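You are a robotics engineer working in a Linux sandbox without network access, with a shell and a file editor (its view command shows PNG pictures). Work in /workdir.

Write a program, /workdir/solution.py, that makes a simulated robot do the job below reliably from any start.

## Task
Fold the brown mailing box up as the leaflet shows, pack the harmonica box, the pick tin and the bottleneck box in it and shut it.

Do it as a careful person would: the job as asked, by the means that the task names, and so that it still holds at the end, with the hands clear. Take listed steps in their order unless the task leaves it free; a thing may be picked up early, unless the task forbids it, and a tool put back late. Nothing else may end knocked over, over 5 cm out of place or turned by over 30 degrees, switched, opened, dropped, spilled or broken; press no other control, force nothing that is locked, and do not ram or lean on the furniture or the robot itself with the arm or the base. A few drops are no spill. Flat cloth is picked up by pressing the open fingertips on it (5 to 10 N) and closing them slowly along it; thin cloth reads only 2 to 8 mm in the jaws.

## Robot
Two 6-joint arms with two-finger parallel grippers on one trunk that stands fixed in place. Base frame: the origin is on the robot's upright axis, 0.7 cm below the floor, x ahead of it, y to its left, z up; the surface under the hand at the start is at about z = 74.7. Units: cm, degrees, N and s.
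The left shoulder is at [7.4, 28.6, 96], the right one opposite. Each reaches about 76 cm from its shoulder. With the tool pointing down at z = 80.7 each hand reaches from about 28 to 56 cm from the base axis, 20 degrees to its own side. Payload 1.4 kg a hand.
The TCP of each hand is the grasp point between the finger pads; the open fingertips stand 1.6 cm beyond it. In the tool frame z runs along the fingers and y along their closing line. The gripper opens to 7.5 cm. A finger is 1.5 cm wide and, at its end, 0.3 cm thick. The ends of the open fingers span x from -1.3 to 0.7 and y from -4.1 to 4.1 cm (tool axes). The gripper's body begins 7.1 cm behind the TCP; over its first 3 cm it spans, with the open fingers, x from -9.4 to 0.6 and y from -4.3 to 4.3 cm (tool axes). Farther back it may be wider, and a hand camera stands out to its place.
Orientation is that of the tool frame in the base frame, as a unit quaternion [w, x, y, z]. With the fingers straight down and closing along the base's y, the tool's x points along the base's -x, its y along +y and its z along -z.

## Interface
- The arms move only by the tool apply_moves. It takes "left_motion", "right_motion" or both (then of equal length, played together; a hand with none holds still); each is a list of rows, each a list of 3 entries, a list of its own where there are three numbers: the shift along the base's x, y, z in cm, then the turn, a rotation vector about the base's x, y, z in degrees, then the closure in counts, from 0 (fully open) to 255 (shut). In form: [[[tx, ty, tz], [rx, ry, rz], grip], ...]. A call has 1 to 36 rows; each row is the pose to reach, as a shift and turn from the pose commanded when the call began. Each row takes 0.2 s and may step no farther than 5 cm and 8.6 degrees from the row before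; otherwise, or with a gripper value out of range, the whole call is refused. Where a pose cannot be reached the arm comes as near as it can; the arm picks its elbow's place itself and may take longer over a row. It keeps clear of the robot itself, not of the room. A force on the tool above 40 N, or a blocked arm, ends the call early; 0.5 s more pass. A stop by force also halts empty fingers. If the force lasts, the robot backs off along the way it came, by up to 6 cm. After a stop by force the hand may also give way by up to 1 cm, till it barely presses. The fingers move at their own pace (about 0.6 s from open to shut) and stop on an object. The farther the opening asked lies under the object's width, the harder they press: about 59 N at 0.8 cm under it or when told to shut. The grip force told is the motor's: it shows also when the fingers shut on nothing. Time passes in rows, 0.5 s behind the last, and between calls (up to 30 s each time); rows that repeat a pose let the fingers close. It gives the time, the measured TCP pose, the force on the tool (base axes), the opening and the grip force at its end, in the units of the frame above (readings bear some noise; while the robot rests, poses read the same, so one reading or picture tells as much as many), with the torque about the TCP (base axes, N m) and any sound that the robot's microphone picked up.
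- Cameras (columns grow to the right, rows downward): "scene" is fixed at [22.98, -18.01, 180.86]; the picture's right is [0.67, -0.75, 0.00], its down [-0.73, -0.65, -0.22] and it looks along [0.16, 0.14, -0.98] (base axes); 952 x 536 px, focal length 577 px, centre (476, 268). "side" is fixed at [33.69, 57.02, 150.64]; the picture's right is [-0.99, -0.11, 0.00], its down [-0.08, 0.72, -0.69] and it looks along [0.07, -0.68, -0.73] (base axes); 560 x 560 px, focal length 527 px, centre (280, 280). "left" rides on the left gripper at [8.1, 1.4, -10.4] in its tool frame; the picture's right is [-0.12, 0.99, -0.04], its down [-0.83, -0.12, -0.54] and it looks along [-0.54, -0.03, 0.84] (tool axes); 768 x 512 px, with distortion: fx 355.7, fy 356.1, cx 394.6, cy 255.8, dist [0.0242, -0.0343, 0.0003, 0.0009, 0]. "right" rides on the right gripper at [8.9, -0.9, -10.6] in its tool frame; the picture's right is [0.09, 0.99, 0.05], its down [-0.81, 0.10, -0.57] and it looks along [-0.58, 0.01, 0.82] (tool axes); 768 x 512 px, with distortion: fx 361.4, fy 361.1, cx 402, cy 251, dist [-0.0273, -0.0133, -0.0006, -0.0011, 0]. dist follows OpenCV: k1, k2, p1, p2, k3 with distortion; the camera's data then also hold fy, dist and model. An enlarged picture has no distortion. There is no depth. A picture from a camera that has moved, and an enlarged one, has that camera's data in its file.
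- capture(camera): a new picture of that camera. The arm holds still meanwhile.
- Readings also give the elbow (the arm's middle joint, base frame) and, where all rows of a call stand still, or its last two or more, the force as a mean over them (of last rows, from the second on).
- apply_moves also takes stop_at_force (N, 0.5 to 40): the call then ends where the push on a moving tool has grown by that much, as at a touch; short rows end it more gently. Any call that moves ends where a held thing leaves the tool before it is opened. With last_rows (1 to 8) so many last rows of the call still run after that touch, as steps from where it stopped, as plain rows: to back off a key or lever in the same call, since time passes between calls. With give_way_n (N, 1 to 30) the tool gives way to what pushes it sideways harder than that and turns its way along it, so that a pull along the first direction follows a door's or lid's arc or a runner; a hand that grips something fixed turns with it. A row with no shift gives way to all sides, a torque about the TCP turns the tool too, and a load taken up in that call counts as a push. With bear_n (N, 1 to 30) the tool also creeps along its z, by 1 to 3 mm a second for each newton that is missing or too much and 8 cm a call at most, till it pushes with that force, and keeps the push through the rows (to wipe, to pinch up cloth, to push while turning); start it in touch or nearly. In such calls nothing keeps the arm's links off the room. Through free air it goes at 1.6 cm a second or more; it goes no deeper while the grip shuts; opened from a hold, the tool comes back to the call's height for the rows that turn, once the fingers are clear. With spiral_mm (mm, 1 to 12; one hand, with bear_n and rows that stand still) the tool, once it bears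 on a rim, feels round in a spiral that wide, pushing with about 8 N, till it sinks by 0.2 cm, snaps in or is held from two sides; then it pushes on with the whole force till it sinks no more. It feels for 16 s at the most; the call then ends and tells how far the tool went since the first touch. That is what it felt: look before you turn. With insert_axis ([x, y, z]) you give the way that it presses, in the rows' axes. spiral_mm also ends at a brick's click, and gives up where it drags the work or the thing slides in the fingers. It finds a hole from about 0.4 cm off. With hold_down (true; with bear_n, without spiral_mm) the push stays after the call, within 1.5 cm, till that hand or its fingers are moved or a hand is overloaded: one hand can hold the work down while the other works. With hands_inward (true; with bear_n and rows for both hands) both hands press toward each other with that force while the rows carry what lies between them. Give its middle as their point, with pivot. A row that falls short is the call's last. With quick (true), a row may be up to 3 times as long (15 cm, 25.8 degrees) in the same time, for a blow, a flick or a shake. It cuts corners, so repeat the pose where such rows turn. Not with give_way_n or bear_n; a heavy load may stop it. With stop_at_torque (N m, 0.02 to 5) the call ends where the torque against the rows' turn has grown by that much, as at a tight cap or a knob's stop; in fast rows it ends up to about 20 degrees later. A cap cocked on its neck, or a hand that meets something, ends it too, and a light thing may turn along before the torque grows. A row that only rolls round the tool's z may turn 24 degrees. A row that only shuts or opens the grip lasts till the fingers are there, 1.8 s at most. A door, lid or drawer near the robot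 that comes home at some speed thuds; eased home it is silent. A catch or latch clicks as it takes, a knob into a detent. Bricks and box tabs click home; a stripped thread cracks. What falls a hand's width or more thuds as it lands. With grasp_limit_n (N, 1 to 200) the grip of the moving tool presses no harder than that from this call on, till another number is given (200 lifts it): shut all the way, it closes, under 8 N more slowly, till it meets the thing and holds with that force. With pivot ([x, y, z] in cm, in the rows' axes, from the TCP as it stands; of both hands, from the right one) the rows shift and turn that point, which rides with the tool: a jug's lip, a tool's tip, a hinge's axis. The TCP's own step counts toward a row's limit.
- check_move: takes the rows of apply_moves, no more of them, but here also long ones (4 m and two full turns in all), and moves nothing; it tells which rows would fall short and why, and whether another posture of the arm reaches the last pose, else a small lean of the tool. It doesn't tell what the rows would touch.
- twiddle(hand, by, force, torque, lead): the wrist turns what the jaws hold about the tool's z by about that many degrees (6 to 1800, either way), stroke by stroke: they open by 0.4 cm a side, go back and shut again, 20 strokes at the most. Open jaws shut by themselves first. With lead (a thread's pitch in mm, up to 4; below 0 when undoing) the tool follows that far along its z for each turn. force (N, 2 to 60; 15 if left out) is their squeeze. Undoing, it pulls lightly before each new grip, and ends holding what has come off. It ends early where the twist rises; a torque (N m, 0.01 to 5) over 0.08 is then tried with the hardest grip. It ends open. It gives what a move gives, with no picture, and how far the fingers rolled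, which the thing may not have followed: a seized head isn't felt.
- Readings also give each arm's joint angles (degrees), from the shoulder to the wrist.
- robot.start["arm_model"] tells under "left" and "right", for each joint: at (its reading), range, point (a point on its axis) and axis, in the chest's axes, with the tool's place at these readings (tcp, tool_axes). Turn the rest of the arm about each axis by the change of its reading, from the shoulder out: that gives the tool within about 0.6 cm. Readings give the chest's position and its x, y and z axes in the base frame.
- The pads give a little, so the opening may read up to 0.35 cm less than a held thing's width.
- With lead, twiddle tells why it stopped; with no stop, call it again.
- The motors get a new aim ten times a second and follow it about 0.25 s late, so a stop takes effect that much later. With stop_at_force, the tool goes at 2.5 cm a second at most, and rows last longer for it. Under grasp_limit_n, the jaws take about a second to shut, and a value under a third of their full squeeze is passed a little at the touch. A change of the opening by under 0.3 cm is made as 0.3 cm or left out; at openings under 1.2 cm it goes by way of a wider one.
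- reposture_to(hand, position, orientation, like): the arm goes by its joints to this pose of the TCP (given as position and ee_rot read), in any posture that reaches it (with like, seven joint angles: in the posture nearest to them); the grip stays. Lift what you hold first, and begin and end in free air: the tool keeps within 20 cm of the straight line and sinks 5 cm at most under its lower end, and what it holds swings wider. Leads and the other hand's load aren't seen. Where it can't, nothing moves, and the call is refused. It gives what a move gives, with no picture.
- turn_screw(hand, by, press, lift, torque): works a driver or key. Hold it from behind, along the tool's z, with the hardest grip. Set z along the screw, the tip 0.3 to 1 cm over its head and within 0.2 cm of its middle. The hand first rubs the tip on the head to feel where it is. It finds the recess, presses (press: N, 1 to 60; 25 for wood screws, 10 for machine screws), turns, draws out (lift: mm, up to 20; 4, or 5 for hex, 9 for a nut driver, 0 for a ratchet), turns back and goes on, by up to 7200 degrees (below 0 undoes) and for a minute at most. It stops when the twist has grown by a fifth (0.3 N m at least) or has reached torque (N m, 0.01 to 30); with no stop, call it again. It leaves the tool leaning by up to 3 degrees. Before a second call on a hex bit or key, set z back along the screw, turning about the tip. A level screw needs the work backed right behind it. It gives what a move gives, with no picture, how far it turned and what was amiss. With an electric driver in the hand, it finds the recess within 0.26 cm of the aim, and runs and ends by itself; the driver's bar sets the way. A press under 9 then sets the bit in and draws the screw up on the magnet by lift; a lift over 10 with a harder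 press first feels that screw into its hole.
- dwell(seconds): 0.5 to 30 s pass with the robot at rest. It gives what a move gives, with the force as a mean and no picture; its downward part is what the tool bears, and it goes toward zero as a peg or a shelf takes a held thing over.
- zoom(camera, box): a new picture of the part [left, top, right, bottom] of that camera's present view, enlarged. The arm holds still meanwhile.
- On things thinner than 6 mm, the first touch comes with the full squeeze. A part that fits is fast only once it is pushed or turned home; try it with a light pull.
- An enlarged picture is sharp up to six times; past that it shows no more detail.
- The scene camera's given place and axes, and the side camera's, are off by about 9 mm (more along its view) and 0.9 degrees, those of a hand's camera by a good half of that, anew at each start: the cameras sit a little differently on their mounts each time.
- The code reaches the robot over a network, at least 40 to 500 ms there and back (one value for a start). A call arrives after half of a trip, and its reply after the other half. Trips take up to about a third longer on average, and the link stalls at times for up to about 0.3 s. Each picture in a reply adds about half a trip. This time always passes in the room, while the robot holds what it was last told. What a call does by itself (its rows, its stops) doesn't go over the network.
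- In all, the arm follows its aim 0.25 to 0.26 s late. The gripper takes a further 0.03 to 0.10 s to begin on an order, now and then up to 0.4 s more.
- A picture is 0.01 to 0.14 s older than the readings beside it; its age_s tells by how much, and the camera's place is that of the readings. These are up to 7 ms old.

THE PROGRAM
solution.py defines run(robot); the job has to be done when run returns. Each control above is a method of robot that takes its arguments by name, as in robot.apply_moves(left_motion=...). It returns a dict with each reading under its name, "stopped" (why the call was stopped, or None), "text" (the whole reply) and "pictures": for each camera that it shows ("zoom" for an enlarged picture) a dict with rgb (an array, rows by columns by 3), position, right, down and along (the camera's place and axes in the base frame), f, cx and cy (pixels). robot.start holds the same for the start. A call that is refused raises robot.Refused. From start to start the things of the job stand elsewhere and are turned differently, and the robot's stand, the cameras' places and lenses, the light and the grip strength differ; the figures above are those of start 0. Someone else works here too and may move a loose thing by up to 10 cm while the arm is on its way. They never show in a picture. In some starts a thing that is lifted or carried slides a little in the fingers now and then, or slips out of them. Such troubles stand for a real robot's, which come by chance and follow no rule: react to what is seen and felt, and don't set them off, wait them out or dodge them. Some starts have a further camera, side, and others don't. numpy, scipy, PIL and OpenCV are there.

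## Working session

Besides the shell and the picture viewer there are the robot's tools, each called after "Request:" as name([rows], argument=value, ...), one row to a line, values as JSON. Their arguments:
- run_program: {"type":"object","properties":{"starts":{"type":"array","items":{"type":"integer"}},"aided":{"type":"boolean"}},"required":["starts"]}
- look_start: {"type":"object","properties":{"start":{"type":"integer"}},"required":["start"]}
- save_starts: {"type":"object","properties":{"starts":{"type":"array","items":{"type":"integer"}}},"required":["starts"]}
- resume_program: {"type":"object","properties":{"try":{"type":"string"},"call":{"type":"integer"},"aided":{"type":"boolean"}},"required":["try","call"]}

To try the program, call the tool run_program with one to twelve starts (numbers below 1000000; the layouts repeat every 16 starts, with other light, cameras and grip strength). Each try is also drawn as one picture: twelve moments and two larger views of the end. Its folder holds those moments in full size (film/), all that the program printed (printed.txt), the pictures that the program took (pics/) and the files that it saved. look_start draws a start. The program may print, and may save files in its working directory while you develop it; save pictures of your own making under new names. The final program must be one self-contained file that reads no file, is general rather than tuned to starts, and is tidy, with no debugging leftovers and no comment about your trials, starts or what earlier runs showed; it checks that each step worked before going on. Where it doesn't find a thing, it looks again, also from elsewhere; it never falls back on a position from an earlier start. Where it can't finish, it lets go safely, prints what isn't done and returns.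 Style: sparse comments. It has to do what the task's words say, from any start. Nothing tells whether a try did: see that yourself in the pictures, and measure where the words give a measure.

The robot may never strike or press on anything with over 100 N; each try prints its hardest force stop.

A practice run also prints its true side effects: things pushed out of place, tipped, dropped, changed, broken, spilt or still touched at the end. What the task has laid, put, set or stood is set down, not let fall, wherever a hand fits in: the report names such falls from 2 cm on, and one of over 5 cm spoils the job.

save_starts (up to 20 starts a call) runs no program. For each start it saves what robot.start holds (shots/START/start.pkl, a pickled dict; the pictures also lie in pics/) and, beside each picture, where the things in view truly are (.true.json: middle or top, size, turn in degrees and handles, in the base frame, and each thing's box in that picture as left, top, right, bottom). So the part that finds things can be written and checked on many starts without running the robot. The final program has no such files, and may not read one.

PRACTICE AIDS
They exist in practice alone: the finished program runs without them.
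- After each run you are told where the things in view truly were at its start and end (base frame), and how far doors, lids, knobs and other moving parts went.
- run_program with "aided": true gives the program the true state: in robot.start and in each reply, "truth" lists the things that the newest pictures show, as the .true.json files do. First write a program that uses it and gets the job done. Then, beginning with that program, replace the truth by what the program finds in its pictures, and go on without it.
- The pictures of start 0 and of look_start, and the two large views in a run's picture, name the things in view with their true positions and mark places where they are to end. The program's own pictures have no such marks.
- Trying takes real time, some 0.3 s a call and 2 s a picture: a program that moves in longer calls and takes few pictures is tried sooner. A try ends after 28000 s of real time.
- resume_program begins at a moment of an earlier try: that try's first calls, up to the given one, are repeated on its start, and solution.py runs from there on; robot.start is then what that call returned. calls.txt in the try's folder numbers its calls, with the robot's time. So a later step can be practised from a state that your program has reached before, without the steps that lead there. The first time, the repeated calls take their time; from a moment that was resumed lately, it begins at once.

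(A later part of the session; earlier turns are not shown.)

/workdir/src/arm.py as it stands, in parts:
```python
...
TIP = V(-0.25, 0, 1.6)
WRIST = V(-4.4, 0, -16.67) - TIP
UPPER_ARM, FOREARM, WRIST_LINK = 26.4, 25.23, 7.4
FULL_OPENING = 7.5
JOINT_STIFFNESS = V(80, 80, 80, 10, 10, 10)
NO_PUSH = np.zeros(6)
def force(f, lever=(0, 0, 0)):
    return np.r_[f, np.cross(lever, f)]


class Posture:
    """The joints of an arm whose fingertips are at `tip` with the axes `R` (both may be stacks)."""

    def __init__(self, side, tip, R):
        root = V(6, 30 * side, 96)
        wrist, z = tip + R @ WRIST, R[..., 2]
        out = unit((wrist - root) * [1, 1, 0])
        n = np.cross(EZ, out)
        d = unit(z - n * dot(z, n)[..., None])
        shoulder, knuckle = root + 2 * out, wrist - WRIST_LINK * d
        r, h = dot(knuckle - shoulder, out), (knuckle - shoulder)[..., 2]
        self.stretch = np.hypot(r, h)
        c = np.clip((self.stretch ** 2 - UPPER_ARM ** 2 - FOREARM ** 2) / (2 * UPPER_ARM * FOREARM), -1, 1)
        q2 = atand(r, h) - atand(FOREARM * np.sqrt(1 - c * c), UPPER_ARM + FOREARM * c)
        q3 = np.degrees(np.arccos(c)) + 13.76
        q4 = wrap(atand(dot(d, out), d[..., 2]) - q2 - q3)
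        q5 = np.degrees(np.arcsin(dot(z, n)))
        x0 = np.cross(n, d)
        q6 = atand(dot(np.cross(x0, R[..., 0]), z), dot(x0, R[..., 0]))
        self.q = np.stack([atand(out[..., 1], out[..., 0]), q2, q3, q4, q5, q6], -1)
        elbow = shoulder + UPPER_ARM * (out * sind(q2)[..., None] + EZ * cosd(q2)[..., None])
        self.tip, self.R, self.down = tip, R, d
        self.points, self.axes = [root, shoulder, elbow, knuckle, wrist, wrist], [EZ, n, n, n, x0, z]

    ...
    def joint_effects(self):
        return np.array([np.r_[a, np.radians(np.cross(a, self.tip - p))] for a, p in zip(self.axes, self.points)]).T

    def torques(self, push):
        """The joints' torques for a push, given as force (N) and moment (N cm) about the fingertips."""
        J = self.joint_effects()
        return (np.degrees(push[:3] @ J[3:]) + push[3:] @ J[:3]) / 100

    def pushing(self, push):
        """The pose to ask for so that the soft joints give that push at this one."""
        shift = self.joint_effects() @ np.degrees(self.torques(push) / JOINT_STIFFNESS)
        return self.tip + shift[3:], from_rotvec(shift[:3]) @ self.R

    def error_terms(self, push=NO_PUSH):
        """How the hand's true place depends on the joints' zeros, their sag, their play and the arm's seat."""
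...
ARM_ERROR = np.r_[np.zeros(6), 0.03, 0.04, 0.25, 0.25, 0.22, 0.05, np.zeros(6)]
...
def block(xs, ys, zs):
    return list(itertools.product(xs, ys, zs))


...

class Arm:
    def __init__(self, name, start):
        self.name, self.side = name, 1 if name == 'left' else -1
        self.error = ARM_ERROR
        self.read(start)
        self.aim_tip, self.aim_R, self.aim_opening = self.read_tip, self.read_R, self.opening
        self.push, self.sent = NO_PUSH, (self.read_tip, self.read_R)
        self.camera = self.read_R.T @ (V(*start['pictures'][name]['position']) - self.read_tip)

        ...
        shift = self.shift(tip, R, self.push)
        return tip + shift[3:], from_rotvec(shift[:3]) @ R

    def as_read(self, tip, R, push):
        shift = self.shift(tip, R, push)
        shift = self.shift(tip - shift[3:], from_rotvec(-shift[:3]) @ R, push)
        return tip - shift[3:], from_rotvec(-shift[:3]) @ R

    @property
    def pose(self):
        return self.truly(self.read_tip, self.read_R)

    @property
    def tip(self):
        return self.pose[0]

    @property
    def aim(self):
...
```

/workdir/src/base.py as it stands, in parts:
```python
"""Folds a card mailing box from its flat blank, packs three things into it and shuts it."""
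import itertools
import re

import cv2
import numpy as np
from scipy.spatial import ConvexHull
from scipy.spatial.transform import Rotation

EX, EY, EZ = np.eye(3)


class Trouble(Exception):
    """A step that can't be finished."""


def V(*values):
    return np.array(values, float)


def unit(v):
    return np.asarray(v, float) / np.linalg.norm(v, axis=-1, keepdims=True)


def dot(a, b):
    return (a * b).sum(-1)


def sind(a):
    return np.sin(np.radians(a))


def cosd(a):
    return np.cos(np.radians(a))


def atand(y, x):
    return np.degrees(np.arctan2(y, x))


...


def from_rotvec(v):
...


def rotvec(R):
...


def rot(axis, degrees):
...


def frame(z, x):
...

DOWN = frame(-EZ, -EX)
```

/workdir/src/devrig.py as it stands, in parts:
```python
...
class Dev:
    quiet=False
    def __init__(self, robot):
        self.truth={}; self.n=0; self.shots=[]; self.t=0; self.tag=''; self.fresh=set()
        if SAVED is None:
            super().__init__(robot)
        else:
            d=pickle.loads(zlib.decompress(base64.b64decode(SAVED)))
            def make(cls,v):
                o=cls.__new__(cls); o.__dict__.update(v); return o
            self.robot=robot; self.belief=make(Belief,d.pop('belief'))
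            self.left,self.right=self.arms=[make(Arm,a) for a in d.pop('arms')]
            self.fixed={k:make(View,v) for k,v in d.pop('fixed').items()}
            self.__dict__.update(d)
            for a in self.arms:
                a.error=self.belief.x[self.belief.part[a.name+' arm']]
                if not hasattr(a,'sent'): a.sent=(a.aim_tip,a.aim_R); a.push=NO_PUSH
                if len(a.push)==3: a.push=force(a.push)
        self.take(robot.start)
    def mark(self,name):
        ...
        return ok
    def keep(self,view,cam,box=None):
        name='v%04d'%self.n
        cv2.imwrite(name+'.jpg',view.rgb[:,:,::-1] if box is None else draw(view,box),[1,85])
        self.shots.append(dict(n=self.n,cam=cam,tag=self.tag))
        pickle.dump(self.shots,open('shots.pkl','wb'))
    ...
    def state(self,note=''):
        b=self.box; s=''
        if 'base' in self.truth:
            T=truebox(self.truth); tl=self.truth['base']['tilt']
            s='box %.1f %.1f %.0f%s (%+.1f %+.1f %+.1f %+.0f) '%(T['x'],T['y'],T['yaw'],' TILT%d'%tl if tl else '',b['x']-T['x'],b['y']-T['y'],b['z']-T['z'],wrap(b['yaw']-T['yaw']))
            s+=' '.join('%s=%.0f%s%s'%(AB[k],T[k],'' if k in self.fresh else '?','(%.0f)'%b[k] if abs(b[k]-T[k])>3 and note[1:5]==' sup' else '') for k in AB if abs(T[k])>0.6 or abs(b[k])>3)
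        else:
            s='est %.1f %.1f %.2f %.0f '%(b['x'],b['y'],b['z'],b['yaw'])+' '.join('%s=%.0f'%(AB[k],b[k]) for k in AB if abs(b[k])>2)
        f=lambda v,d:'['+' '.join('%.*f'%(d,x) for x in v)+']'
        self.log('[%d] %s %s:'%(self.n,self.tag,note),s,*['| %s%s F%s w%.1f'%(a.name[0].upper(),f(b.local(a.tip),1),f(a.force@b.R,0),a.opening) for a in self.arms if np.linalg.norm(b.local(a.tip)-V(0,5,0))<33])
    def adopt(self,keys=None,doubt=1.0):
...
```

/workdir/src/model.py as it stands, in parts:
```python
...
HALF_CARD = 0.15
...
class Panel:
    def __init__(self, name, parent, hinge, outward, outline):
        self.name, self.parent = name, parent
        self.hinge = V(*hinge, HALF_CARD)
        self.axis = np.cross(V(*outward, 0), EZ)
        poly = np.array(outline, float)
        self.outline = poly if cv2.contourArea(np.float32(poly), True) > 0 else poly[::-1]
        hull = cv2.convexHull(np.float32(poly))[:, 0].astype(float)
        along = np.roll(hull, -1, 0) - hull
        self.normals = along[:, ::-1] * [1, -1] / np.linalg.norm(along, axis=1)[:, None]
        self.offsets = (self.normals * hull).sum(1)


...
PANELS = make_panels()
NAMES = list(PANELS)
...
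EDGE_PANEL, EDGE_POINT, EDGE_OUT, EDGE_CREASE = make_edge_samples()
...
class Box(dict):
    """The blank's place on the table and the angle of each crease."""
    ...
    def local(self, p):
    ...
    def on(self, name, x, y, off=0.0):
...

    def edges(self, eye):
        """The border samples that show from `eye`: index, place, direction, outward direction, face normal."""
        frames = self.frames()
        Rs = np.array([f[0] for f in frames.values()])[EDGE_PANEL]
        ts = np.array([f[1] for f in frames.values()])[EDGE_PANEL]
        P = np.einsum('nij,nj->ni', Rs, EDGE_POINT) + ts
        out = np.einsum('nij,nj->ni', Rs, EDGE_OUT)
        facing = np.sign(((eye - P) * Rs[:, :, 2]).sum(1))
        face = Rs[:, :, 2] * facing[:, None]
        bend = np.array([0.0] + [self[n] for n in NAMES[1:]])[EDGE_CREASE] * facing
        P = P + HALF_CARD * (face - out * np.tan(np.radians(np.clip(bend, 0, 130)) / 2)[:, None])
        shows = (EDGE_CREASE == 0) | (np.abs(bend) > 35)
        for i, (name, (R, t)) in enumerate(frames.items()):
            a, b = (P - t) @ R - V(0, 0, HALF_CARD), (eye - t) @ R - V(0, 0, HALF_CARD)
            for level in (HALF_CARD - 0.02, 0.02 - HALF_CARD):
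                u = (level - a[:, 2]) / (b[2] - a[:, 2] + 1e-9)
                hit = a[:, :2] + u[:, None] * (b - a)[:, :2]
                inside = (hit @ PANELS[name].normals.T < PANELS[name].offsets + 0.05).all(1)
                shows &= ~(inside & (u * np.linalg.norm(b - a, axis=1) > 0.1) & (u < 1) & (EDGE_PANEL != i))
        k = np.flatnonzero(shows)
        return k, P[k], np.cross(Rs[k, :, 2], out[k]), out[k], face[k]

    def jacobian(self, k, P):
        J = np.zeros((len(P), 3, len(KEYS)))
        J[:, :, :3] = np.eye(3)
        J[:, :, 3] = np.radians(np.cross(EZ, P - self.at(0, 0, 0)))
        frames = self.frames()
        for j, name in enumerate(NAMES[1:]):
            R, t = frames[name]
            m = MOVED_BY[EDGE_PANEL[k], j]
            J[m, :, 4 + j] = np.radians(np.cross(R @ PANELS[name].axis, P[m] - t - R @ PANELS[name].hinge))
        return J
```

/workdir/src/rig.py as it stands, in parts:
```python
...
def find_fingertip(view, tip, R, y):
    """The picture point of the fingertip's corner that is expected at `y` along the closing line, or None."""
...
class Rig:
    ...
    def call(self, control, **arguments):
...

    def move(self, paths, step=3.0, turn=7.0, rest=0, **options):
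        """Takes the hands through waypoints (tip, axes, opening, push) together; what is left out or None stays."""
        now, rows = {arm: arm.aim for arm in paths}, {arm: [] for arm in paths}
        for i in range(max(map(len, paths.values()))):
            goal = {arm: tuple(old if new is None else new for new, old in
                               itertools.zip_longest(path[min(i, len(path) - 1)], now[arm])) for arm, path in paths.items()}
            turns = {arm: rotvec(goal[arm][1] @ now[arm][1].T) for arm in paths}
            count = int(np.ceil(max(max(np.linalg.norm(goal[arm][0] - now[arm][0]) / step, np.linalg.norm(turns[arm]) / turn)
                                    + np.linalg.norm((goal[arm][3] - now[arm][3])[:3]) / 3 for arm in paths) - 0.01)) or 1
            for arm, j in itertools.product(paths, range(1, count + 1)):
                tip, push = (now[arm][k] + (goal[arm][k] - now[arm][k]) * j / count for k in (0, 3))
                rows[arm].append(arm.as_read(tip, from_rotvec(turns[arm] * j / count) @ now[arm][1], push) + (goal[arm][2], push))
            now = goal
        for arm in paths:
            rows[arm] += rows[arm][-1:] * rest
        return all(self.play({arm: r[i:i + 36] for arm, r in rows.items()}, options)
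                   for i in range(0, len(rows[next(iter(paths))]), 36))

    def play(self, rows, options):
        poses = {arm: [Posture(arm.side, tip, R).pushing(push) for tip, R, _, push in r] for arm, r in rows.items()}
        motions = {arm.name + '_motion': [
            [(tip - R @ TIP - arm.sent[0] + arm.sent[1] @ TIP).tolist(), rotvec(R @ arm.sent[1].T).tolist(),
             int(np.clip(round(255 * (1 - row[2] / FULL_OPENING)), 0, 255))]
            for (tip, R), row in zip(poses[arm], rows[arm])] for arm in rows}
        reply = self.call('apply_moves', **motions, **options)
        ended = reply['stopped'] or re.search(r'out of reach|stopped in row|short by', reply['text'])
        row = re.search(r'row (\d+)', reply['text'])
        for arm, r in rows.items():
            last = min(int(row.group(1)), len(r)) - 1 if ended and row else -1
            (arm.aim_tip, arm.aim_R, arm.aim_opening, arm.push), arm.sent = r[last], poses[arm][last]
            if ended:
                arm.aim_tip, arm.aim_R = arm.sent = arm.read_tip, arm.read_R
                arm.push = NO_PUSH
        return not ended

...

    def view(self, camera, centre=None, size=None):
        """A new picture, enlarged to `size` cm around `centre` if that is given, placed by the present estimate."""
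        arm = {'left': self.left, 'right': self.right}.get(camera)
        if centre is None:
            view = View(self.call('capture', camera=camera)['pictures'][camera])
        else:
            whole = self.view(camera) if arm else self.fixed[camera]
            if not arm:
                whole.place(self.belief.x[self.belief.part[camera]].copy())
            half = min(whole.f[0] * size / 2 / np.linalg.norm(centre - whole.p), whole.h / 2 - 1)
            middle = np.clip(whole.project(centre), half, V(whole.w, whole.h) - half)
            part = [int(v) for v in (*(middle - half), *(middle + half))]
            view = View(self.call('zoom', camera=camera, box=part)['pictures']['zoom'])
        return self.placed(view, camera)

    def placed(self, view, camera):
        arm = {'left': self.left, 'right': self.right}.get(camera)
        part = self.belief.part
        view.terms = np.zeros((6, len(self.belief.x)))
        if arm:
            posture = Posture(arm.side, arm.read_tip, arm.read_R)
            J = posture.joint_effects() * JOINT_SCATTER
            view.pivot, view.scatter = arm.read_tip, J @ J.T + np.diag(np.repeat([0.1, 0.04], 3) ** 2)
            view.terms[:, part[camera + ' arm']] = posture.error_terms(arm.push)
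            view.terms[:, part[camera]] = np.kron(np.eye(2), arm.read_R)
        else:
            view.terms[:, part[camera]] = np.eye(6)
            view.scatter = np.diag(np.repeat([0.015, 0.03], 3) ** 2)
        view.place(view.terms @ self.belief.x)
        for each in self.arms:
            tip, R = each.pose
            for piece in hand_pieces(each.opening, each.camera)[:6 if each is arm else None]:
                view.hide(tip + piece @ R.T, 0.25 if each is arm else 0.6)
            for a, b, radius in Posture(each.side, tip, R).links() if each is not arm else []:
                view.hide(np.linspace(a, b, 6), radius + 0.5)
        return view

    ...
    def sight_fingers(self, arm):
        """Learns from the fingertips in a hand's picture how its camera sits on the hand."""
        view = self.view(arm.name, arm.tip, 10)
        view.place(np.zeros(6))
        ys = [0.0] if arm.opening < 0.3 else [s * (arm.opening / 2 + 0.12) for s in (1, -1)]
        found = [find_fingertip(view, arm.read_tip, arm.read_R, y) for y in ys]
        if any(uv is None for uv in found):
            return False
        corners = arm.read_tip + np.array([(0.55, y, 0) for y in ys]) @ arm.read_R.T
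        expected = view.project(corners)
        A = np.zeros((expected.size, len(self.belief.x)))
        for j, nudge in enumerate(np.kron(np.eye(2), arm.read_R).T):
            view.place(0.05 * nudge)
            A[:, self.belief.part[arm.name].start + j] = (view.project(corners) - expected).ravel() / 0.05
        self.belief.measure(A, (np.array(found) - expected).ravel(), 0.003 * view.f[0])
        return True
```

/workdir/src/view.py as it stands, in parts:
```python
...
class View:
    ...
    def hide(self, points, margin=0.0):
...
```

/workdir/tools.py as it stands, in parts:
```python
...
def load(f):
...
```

View /workdir/tmp/v.png

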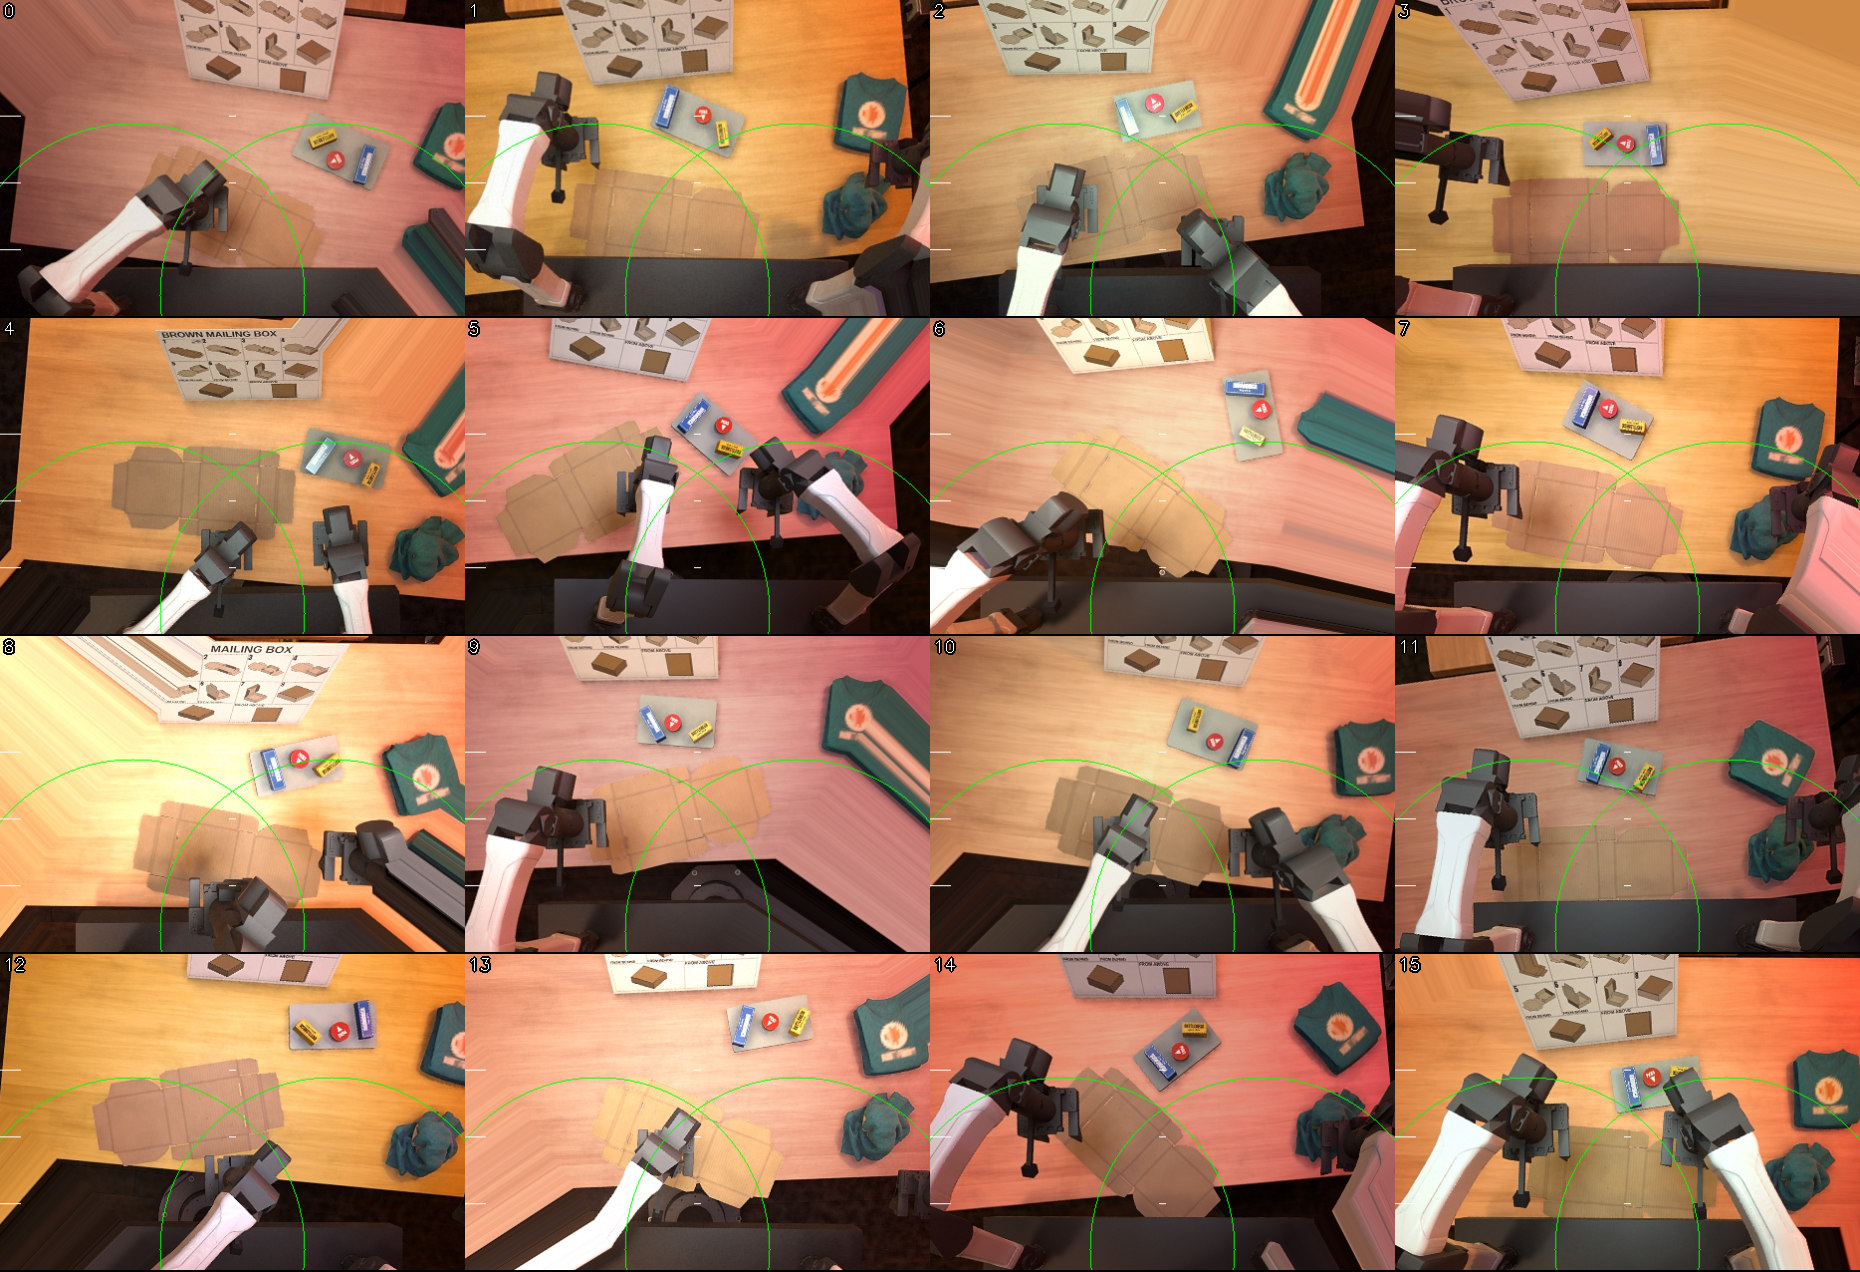

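```bash
cd /workdir && mkdir -p old && cp -r src old/src1 && python3 - <<'E'
import re
def sub(f,a,b,n=1):
    s=open(f).read(); assert a in s,(f,a); open(f,'w').write(s.replace(a,b) if n==0 else s.replace(a,b,n))
sub('src/base.py','''DOWN = frame(-EZ, -EX)
''','''def pose(p=(0, 0, 0), R=np.eye(3)):
    T = np.zeros(np.shape(R)[:-2] + (4, 4))
    T[..., :3, :3], T[..., :3, 3], T[..., 3, 3] = R, p, 1
    return T


def split(T):
    return T[..., :3, 3], T[..., :3, :3]


def moved(T, points):
    return points @ np.swapaxes(T[..., :3, :3], -1, -2) + T[..., None, :3, 3]


def shifted(x=0.0, y=0.0, z=0.0):
    return pose((x, y, z))


def turned(axis, degrees):
    return pose(R=rot(axis, degrees))


def steps(first, last, step):
    return np.linspace(first, last, int(abs(last - first) / step + 1.99))


DOWN = frame(-EZ, -EX)
''')
sub('src/base.py','from scipy.spatial import ConvexHull\n','from numpy.linalg import inv, norm\n')
s=open('src/model.py').read()
s=s.replace('''        hull = cv2''','''        self.crease = pose(self.hinge, frame(-EZ, -self.axis))
        hull = cv2''')
a=s.index("    @property\n    def R(self)"); b=s.index("    def edges(self")
s=s[:a]+'''    def but(self, changes):
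        return Box({**self, **changes})

    @property
    def T(self):
        return pose((self['x'], self['y'], self['z']), rot(EZ, self['yaw']))

    def at(self, x, y, z):
        return (self.T @ V(x, y, z, 1))[:3]

    def frames(self, T=None):
        """Where each panel's part of the flat blank has gone."""
        out = {'floor': self.T if T is None else T}
        for name in NAMES[1:]:
            panel = PANELS[name]
            turn = rot(panel.axis, self[name])
            out[name] = out[panel.parent] @ pose(panel.hinge - turn @ panel.hinge, turn)
        return out

    def crease(self, name):
        """In the blank's frame: x along the crease, y outward and z downward as seen from the panel it hangs on."""
        return self.frames(np.eye(4))[PANELS[name].parent] @ PANELS[name].crease

'''+s[b:]
s=s.replace('''        Rs = np.array([f[0] for f in frames.values()])[EDGE_PANEL]
        ts = np.array([f[1] for f in frames.values()])[EDGE_PANEL]
''','''        ts, Rs = split(np.array(list(frames.values()))[EDGE_PANEL])
''')
s=s.replace('''        for i, (name, (R, t)) in enumerate(frames.items()):
''','''        for i, name in enumerate(NAMES):
            t, R = split(frames[name])
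''')
s=s.replace("            R, t = frames[name]\n","            t, R = split(frames[name])\n")
s+='''
    def distances(self, P, T=None):
        """About how far points are from each panel."""
        out = {}
        for name, F in self.frames(T).items():
            p = (P - F[:3, 3]) @ F[:3, :3]
            beside = np.max([p[..., 0] * a + p[..., 1] * b - c for (a, b), c in zip(PANELS[name].normals, PANELS[name].offsets)], 0)
            out[name] = np.hypot(np.maximum(beside, 0), p[..., 2] - HALF_CARD) - HALF_CARD
        return out
'''
open('src/model.py','w').write(s)

# arm
sub('src/arm.py','''    """The joints of an arm whose fingertips are at `tip` with the axes `R` (both may be stacks)."""

    def __init__(self, side, tip, R):
        root = V(6, 30 * side, 96)
''','''    """The joints of an arm whose hand has the pose `T`, which may be a stack of poses."""

    def __init__(self, side, T):
        root, (tip, R) = V(6, 30 * side, 96), split(T)
''')
sub('src/arm.py',"        self.tip, self.R, self.down = tip, R, d","        self.T, self.tip, self.R, self.down = T, tip, R, d")
sub('src/arm.py','''        shift = self.joint_effects() @ np.degrees(self.torques(push) / JOINT_STIFFNESS)
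        return self.tip + shift[3:], from_rotvec(shift[:3]) @ self.R
''','''        return nudged(self.T, self.joint_effects() @ np.degrees(self.torques(push) / JOINT_STIFFNESS))
''')
sub('src/arm.py','''class Posture:''','''def nudged(T, shift):
    return pose(T[:3, 3] + shift[3:], from_rotvec(shift[:3]) @ T[:3, :3])


def hand_pose(side, q):
    q = np.moveaxis(q, -1, 0)[..., None]
    out, n = EX * cosd(q[0]) + EY * sind(q[0]), EY * cosd(q[0]) - EX * sind(q[0])
    upper, fore, d = (out * sind(a) + EZ * cosd(a) for a in (q[1], q[1] + q[2] - ELBOW_KINK, q[1] + q[2] + q[3]))
    z, x0 = d * cosd(q[4]) + n * sind(q[4]), np.cross(n, d)
    x = x0 * cosd(q[5]) + np.cross(z, x0) * sind(q[5])
    R = np.stack([x, np.cross(z, x), z], -1)
    return pose(V(6, 30 * side, 96) + 2 * out + UPPER_ARM * upper + FOREARM * fore + WRIST_LINK * d - R @ WRIST, R)


class Posture:''')
sub('src/arm.py',"UPPER_ARM, FOREARM, WRIST_LINK = 26.4, 25.23, 7.4","UPPER_ARM, FOREARM, WRIST_LINK, ELBOW_KINK = 26.4, 25.23, 7.4, 13.76")
sub('src/arm.py',"np.arccos(c)) + 13.76","np.arccos(c)) + ELBOW_KINK")
s=open('src/arm.py').read()
a=s.index("class Arm:")
s=s[:a]+'''def hand_balls(opening, camera):
    """The hand as balls (x, y, z, radius), which are the more generous the farther they are from the fingertips."""
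    balls = []
    for depth in (0.25, 0.9, 1.6, 2.4, 3.3, 4.4, 5.7, 7.2):
        r = np.interp(depth, [0, 4.9, 8.2], [0.13, 0.75, 1.25])
        xs = np.linspace(np.interp(depth, [0, 4.9, 6.3], [-0.55, -5.0, -9.15]) + r, 0.65 - r, 3 + (depth > 5))
        balls += [(*c, r) for c in block(xs, (-opening / 2 - r, opening / 2 + r), [-depth])]
    wide = max(4.3, opening / 2 + 2.5) - 1.5
    balls += [(*c, 1.6) for c in block((-7.7, -4.2, -0.7), np.linspace(-wide, wide, 4), [-9.4])]
    balls += [(-5, 0, -13, 3.7), (*(camera + V(0.5, 0, -0.7)), 1.9)] + [(*(camera - V(x, 0, 0.6)), 0.9) for x in (2.5, 5)]
    balls = np.array(balls)
    balls[:, 3] += 0.06 * norm(balls[:, :3] * [1, 0, 1], axis=1)
    return balls


class Arm:
    def __init__(self, name, start):
        self.name, self.side = name, 1 if name == 'left' else -1
        self.error = ARM_ERROR
        self.read(start)
        self.wanted = self.sent = self.reading
        self.wanted_opening, self.push = self.opening, NO_PUSH
        self.camera = (inv(self.reading) @ V(*start['pictures'][name]['position'], 1))[:3]

    def read(self, reply):
        w, x, y, z = reply[self.name + '_ee_rot']
        self.reading = pose(reply[self.name + '_position'], Rotation.from_quat([x, y, z, w]).as_matrix()) @ pose(TIP)
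        self.force = V(*reply.get(self.name + '_mean force', reply[self.name + '_contact_force']))
        self.opening = reply[self.name + '_grip_width']

    def shift(self, T, push):
        return Posture(self.side, T).error_terms(push) @ self.error

    def truly(self, T):
        return nudged(T, self.shift(T, self.push))

    def as_read(self, T, push):
        return nudged(T, -self.shift(nudged(T, -self.shift(T, push)), push))

    @property
    def pose(self):
        return self.truly(self.reading)

    @property
    def tip(self):
        return self.pose[:3, 3]

    @property
    def aim(self):
        return self.truly(self.wanted)

    def bulk(self, posture):
        """The whole arm as a few large balls: their middles and radii."""
        hand = np.array([(0, 0, -1, 1.5), (-2, 0, -5, 3.5), (-4, 0, -10, 5), (*self.camera, 2)])
        links = [(a + (b - a) * u, r) for (a, b, r), n in zip(posture.links(), (3, 5, 1, 2)) for u in np.linspace(1, 0, n, False)]
        middles = np.concatenate([moved(posture.T, hand[:, :3]), np.stack([c for c, _ in links], -2)], -2)
        return middles, np.r_[hand[:, 3], [r for _, r in links]]
'''
open('src/arm.py','w').write(s)

s=open('src/rig.py').read()
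a=s.index("    def move(self"); b=s.index("    def view(self")
s=s[:a]+'''    def move(self, arm, path, step=3.0, turn=7.0, rest=0, **options):
        """Takes a hand through waypoints (pose, opening, push); what is left out or None stays."""
        now, rows = (arm.aim, arm.wanted_opening, arm.push), []
        for waypoint in path:
            goal = [old if new is None else new for new, old in itertools.zip_longest(waypoint, now)]
            shift = np.r_[rotvec((goal[0] @ inv(now[0]))[:3, :3]), (goal[0] - now[0])[:3, 3]]
            count = int(max(norm(shift[3:]) / step, norm(shift[:3]) / turn) + norm((goal[2] - now[2])[:3]) / 4 + 0.99) or 1
            for u in np.arange(1, count + 1) / count:
                push = now[2] + (goal[2] - now[2]) * u
                rows.append((arm.as_read(nudged(now[0], shift * u), push), goal[1], push))
            now = goal
        rows += rows[-1:] * rest
        return all(self.play(arm, rows[i:i + 36], options) for i in range(0, len(rows), 36))

    def play(self, arm, rows, options):
        poses = [Posture(arm.side, T).pushing(push) for T, _, push in rows]
        motion = [[((T - arm.sent) @ V(*-TIP, 1))[:3].tolist(), rotvec((T @ inv(arm.sent))[:3, :3]).tolist(),
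                   int(np.clip(round(255 * (1 - row[1] / FULL_OPENING)), 0, 255))] for T, row in zip(poses, rows)]
        reply = self.call('apply_moves', **{arm.name + '_motion': motion}, **options)
        ended = reply['stopped'] or re.search(r'out of reach|stopped in row|short by', reply['text'])
        (arm.wanted, arm.wanted_opening, arm.push), arm.sent = rows[-1], poses[-1]
        if ended:
            row = re.search(r'row (\\d+)', reply['text'])
            arm.wanted_opening = rows[min(int(row.group(1)), len(rows)) - 1 if row else -1][1]
            arm.wanted, arm.sent, arm.push = arm.reading, arm.reading, NO_PUSH
        return not ended

    def go(self, arm, T=None, opening=None, push=None, **options):
        return self.move(arm, [(T, opening, push)], **options)

    def home_in(self, arm, T, within=0.15, tries=2):
        """Makes up for the joints' friction till the hand is where it should be."""
        for _ in range(tries):
            miss = T[:3, 3] - arm.tip
            if norm(miss) > within:
                self.go(arm, pose(miss * min(1, 1.5 / norm(miss))) @ arm.aim)

'''+s[b:]
s=s.replace("Posture(arm.side, arm.read_tip, arm.read_R)","Posture(arm.side, arm.reading)").replace("view.pivot, view.scatter = arm.read_tip","view.pivot, view.scatter = posture.tip").replace("view.terms[:, part[camera]] = np.kron(np.eye(2), arm.read_R)","view.terms[:, part[camera]] = np.kron(np.eye(2), posture.R)")
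s=s.replace("            tip, R = each.pose\n","            T = each.pose\n").replace("view.hide(tip + piece @ R.T,","view.hide(moved(T, piece),").replace("Posture(each.side, tip, R)","Posture(each.side, T)")
s=s.replace("        found = [find_fingertip(view, arm.read_tip, arm.read_R, y)","        tip, R = split(arm.reading)\n        found = [find_fingertip(view, tip, R, y)").replace("arm.read_tip + np.array([(0.55, y, 0) for y in ys]) @ arm.read_R.T","moved(arm.reading, np.array([(0.55, y, 0) for y in ys]))").replace("np.kron(np.eye(2), arm.read_R).T","np.kron(np.eye(2), R).T")
open('src/rig.py','w').write(s)

s=open('src/devrig.py').read()
a=s.index("    def play(self"); b=s.index("    def keep(")
s=s[:a]+'''    def play(self,arm,rows,options):
        ok=super().play(arm,rows,options); r=self.reply
        with open('moves.pkl','ab') as f: pickle.dump(dict(n=self.n,ok=ok,side=arm.side,sent=arm.sent,rows=rows,read=arm.reading,F=r[arm.name+'_contact_force'],Fm=arm.force,M=r[arm.name+'_moment'],tag=self.tag,w=arm.opening),f)
        if self.verbose: self.state('')
        return ok
'''+s[b:]
s=s.replace("    quiet=False","    verbose=False").replace('''                if not hasattr(a,'sent'): a.sent=(a.aim_tip,a.aim_R); a.push=NO_PUSH
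                if len(a.push)==3: a.push=force(a.push)
''','')
s=s.replace("f(b.local(a.tip),1),f(a.force@b.R,0)","f((inv(b.T)@a.pose)[:3,3],1),f(a.force@b.T[:3,:3],0)").replace("np.linalg.norm(b.local(a.tip)-V(0,5,0))<33","norm(a.tip-b.at(0,7,0))<30 and a.tip[2]<b['z']+20")
open('src/devrig.py','w').write(s)
E
grep -n "read_tip\|read_R" src/*.py | grep -v devlib; python3 -c "
import pickle;d=pickle.load(open('/workdir/shots/0/start.pkl','rb'));print(d.keys());print(d['arm_model']['left'])"; cat shots/3/pics/000_scene.true.json | head -c 2500
```

```text
dict_keys(['stopped', 'text', 't', 'left_position', 'left_ee_rot', 'left_contact_force', 'left_moment', 'left_grip_width', 'left_grip_force', 'left_joint angles', 'left_elbow', 'right_position', 'right_ee_rot', 'right_contact_force', 'right_moment', 'right_grip_width', 'right_grip_force', 'right_joint angles', 'right_elbow', 'chest position', 'chest axes', 'pictures', 'arm_model'])
{'at': [45.39, 19.5, 0.01, 86.24, 73.96, 90.36, 45.21], 'range': [[-148.0, 173.0], [-88.0, 118.0], [0.0, 0.0], [2.0, 175.0], [-88.0, 88.0], [2.0, 178.0], [-118.0, 118.0]], 'point': [[6.0, 30.0, -4.09], [7.4, 28.57, 0.0], [7.4, 28.57, 0.0], [13.59, 22.3, 24.89], [31.3, 4.35, 24.02], [34.1, 1.52, 16.64], [31.35, 4.33, 13.09]], 'axis': [[0.0, 0.0, -1.0], [0.7119, 0.7023, 0.0], [0.0, 0.0, 0.0], [0.7119, 0.7023, 0.0], [0.7119, 0.7023, 0.0], [0.7023, -0.7119, 0.0053], [-0.0081, -0.0006, 1.0]], 'slides': [False, False, False, False, False, False, False], 'tcp': [27.06, 4.35, -0.05], 'tool_axes': [[-1.0, 0.0031, -0.0081], [0.0031, 1.0, 0.0006], [0.0081, 0.0006, -1.0]]}
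{"time_s": 0.0, "things": [{"name": "brown mailing box", "centre": [27.4, 21.3, 73.4], "size": [17.3, 18.3, 0.3], "yaw": -179.0, "tilt": 0, "foot_top_z": [73.3, 73.6], "box": [356, 171, 484, 293]}, {"name": "harmonica box", "centre": [50.4, -8.1, 75.3], "size": [11.6, 3.7, 2.3], "yaw": 7.0, "tilt": 0, "foot_top_z": [74.2, 76.5], "box": [562, 370, 654, 420]}, {"name": "brown mailing box inside", "top": [27.4, 21.1, 73.6], "size": [14.6, 14.6], "yaw": -179.0}, {"name": "pick tin", "centre": [50.8, 0.4, 75.4], "size": [5.2, 5.2, 2.4], "yaw": 170.0, "tilt": 0, "foot_top_z": [74.2, 76.6], "box": [579, 316, 618, 355]}, {"name": "bottleneck box", "centre": [52.4, 7.9, 75.6], "size": [6.8, 2.8, 2.8], "yaw": 130.0, "tilt": 0, "foot_top_z": [74.2, 77.0], "box": [574, 261, 625, 310]}, {"name": "brown mailing box left front ear", "centre": [38.4, 33.2, 73.4], "handles": [[37.4, 35.4, 73.4]], "moves": "turns", "axis": [1.0, 0.01, 0.0], "pivot": [38.5, 30.2, 73.4], "now": -0.0, "shut_open": [90.0, 0.0], "box": [463, 139, 496, 173]}, {"name": "teal band t-shirt", "centre": [27.7, -44.7, 76.4], "corners": [[32.7, -56.3, 74.1], [37.7, -48.9, 73.4], [20.4, -34.9, 73.6], [17.5, -39.8, 73.6]], "top_z": 84.4, "own_corners": [[19.8, -45.3, 73.4], [27.0, -44.3, 73.4], [32.8, -54.4, 73.4], [22.0, -37.1, 73.4]], "lies_open": 0.2, "neck": [36.1, -46.7, 73.8]}, {"name": "brown mailing box left side", "centre": [38.6, 21.4, 73.4], "moves": "turns", "axis": [0.01, -1.0, 0.0], "pivot": [36.0, 21.4, 73.4], "now": 0.0, "shut_open": [90.0, 0.0], "box": [466, 169, 517, 276]}, {"name": "brown mailing box front wall", "centre": [27.2, 33.0, 73.4], "moves": "turns", "axis": [1.0, 0.01, 0.0], "pivot": [27.2, 30.4, 73.4], "now": -0.0, "shut_open": [90.0, 0.0], "box": [353, 143, 466, 185]}, {"name": "brown mailing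 box wall top", "centre": [27.2, 35.9, 73.4], "moves": "turns", "axis": [1.0, 0.01, 0.0], "pivot": [27.2, 35.5, 73.4], "now": -0.0, "shut_open": [90.0, 0.0], "box": [355, 141, 459, 157]}, {"name": "brown mailing box inner wall", "centre": [27.1, 38.7, 73.4], "handles": [[27.1, 40.4, 73.4]], "moves": "turns", "axis": [1.0, 0.01, 0.0], "pivot": [27.2, 36.2, 73.4], "now": 0.0, "shut_open": [90.0, 0.0], "box": [354, 115, 459, 153]}, {"name": "brown mailing box left back ear", "centre": [38.7, 9.7, 73.4], "handles": [[37.7, 7.5, 73.4]], "moves": "turns", "axis": [-1.0, -0.01, 0.0], "pivot": [38.8, 12.6, 73.4], "now": 0.0, "shut_open": [90.0, 0.0], "box": [485, 271, 520, 312]}, {"name": "brow
```

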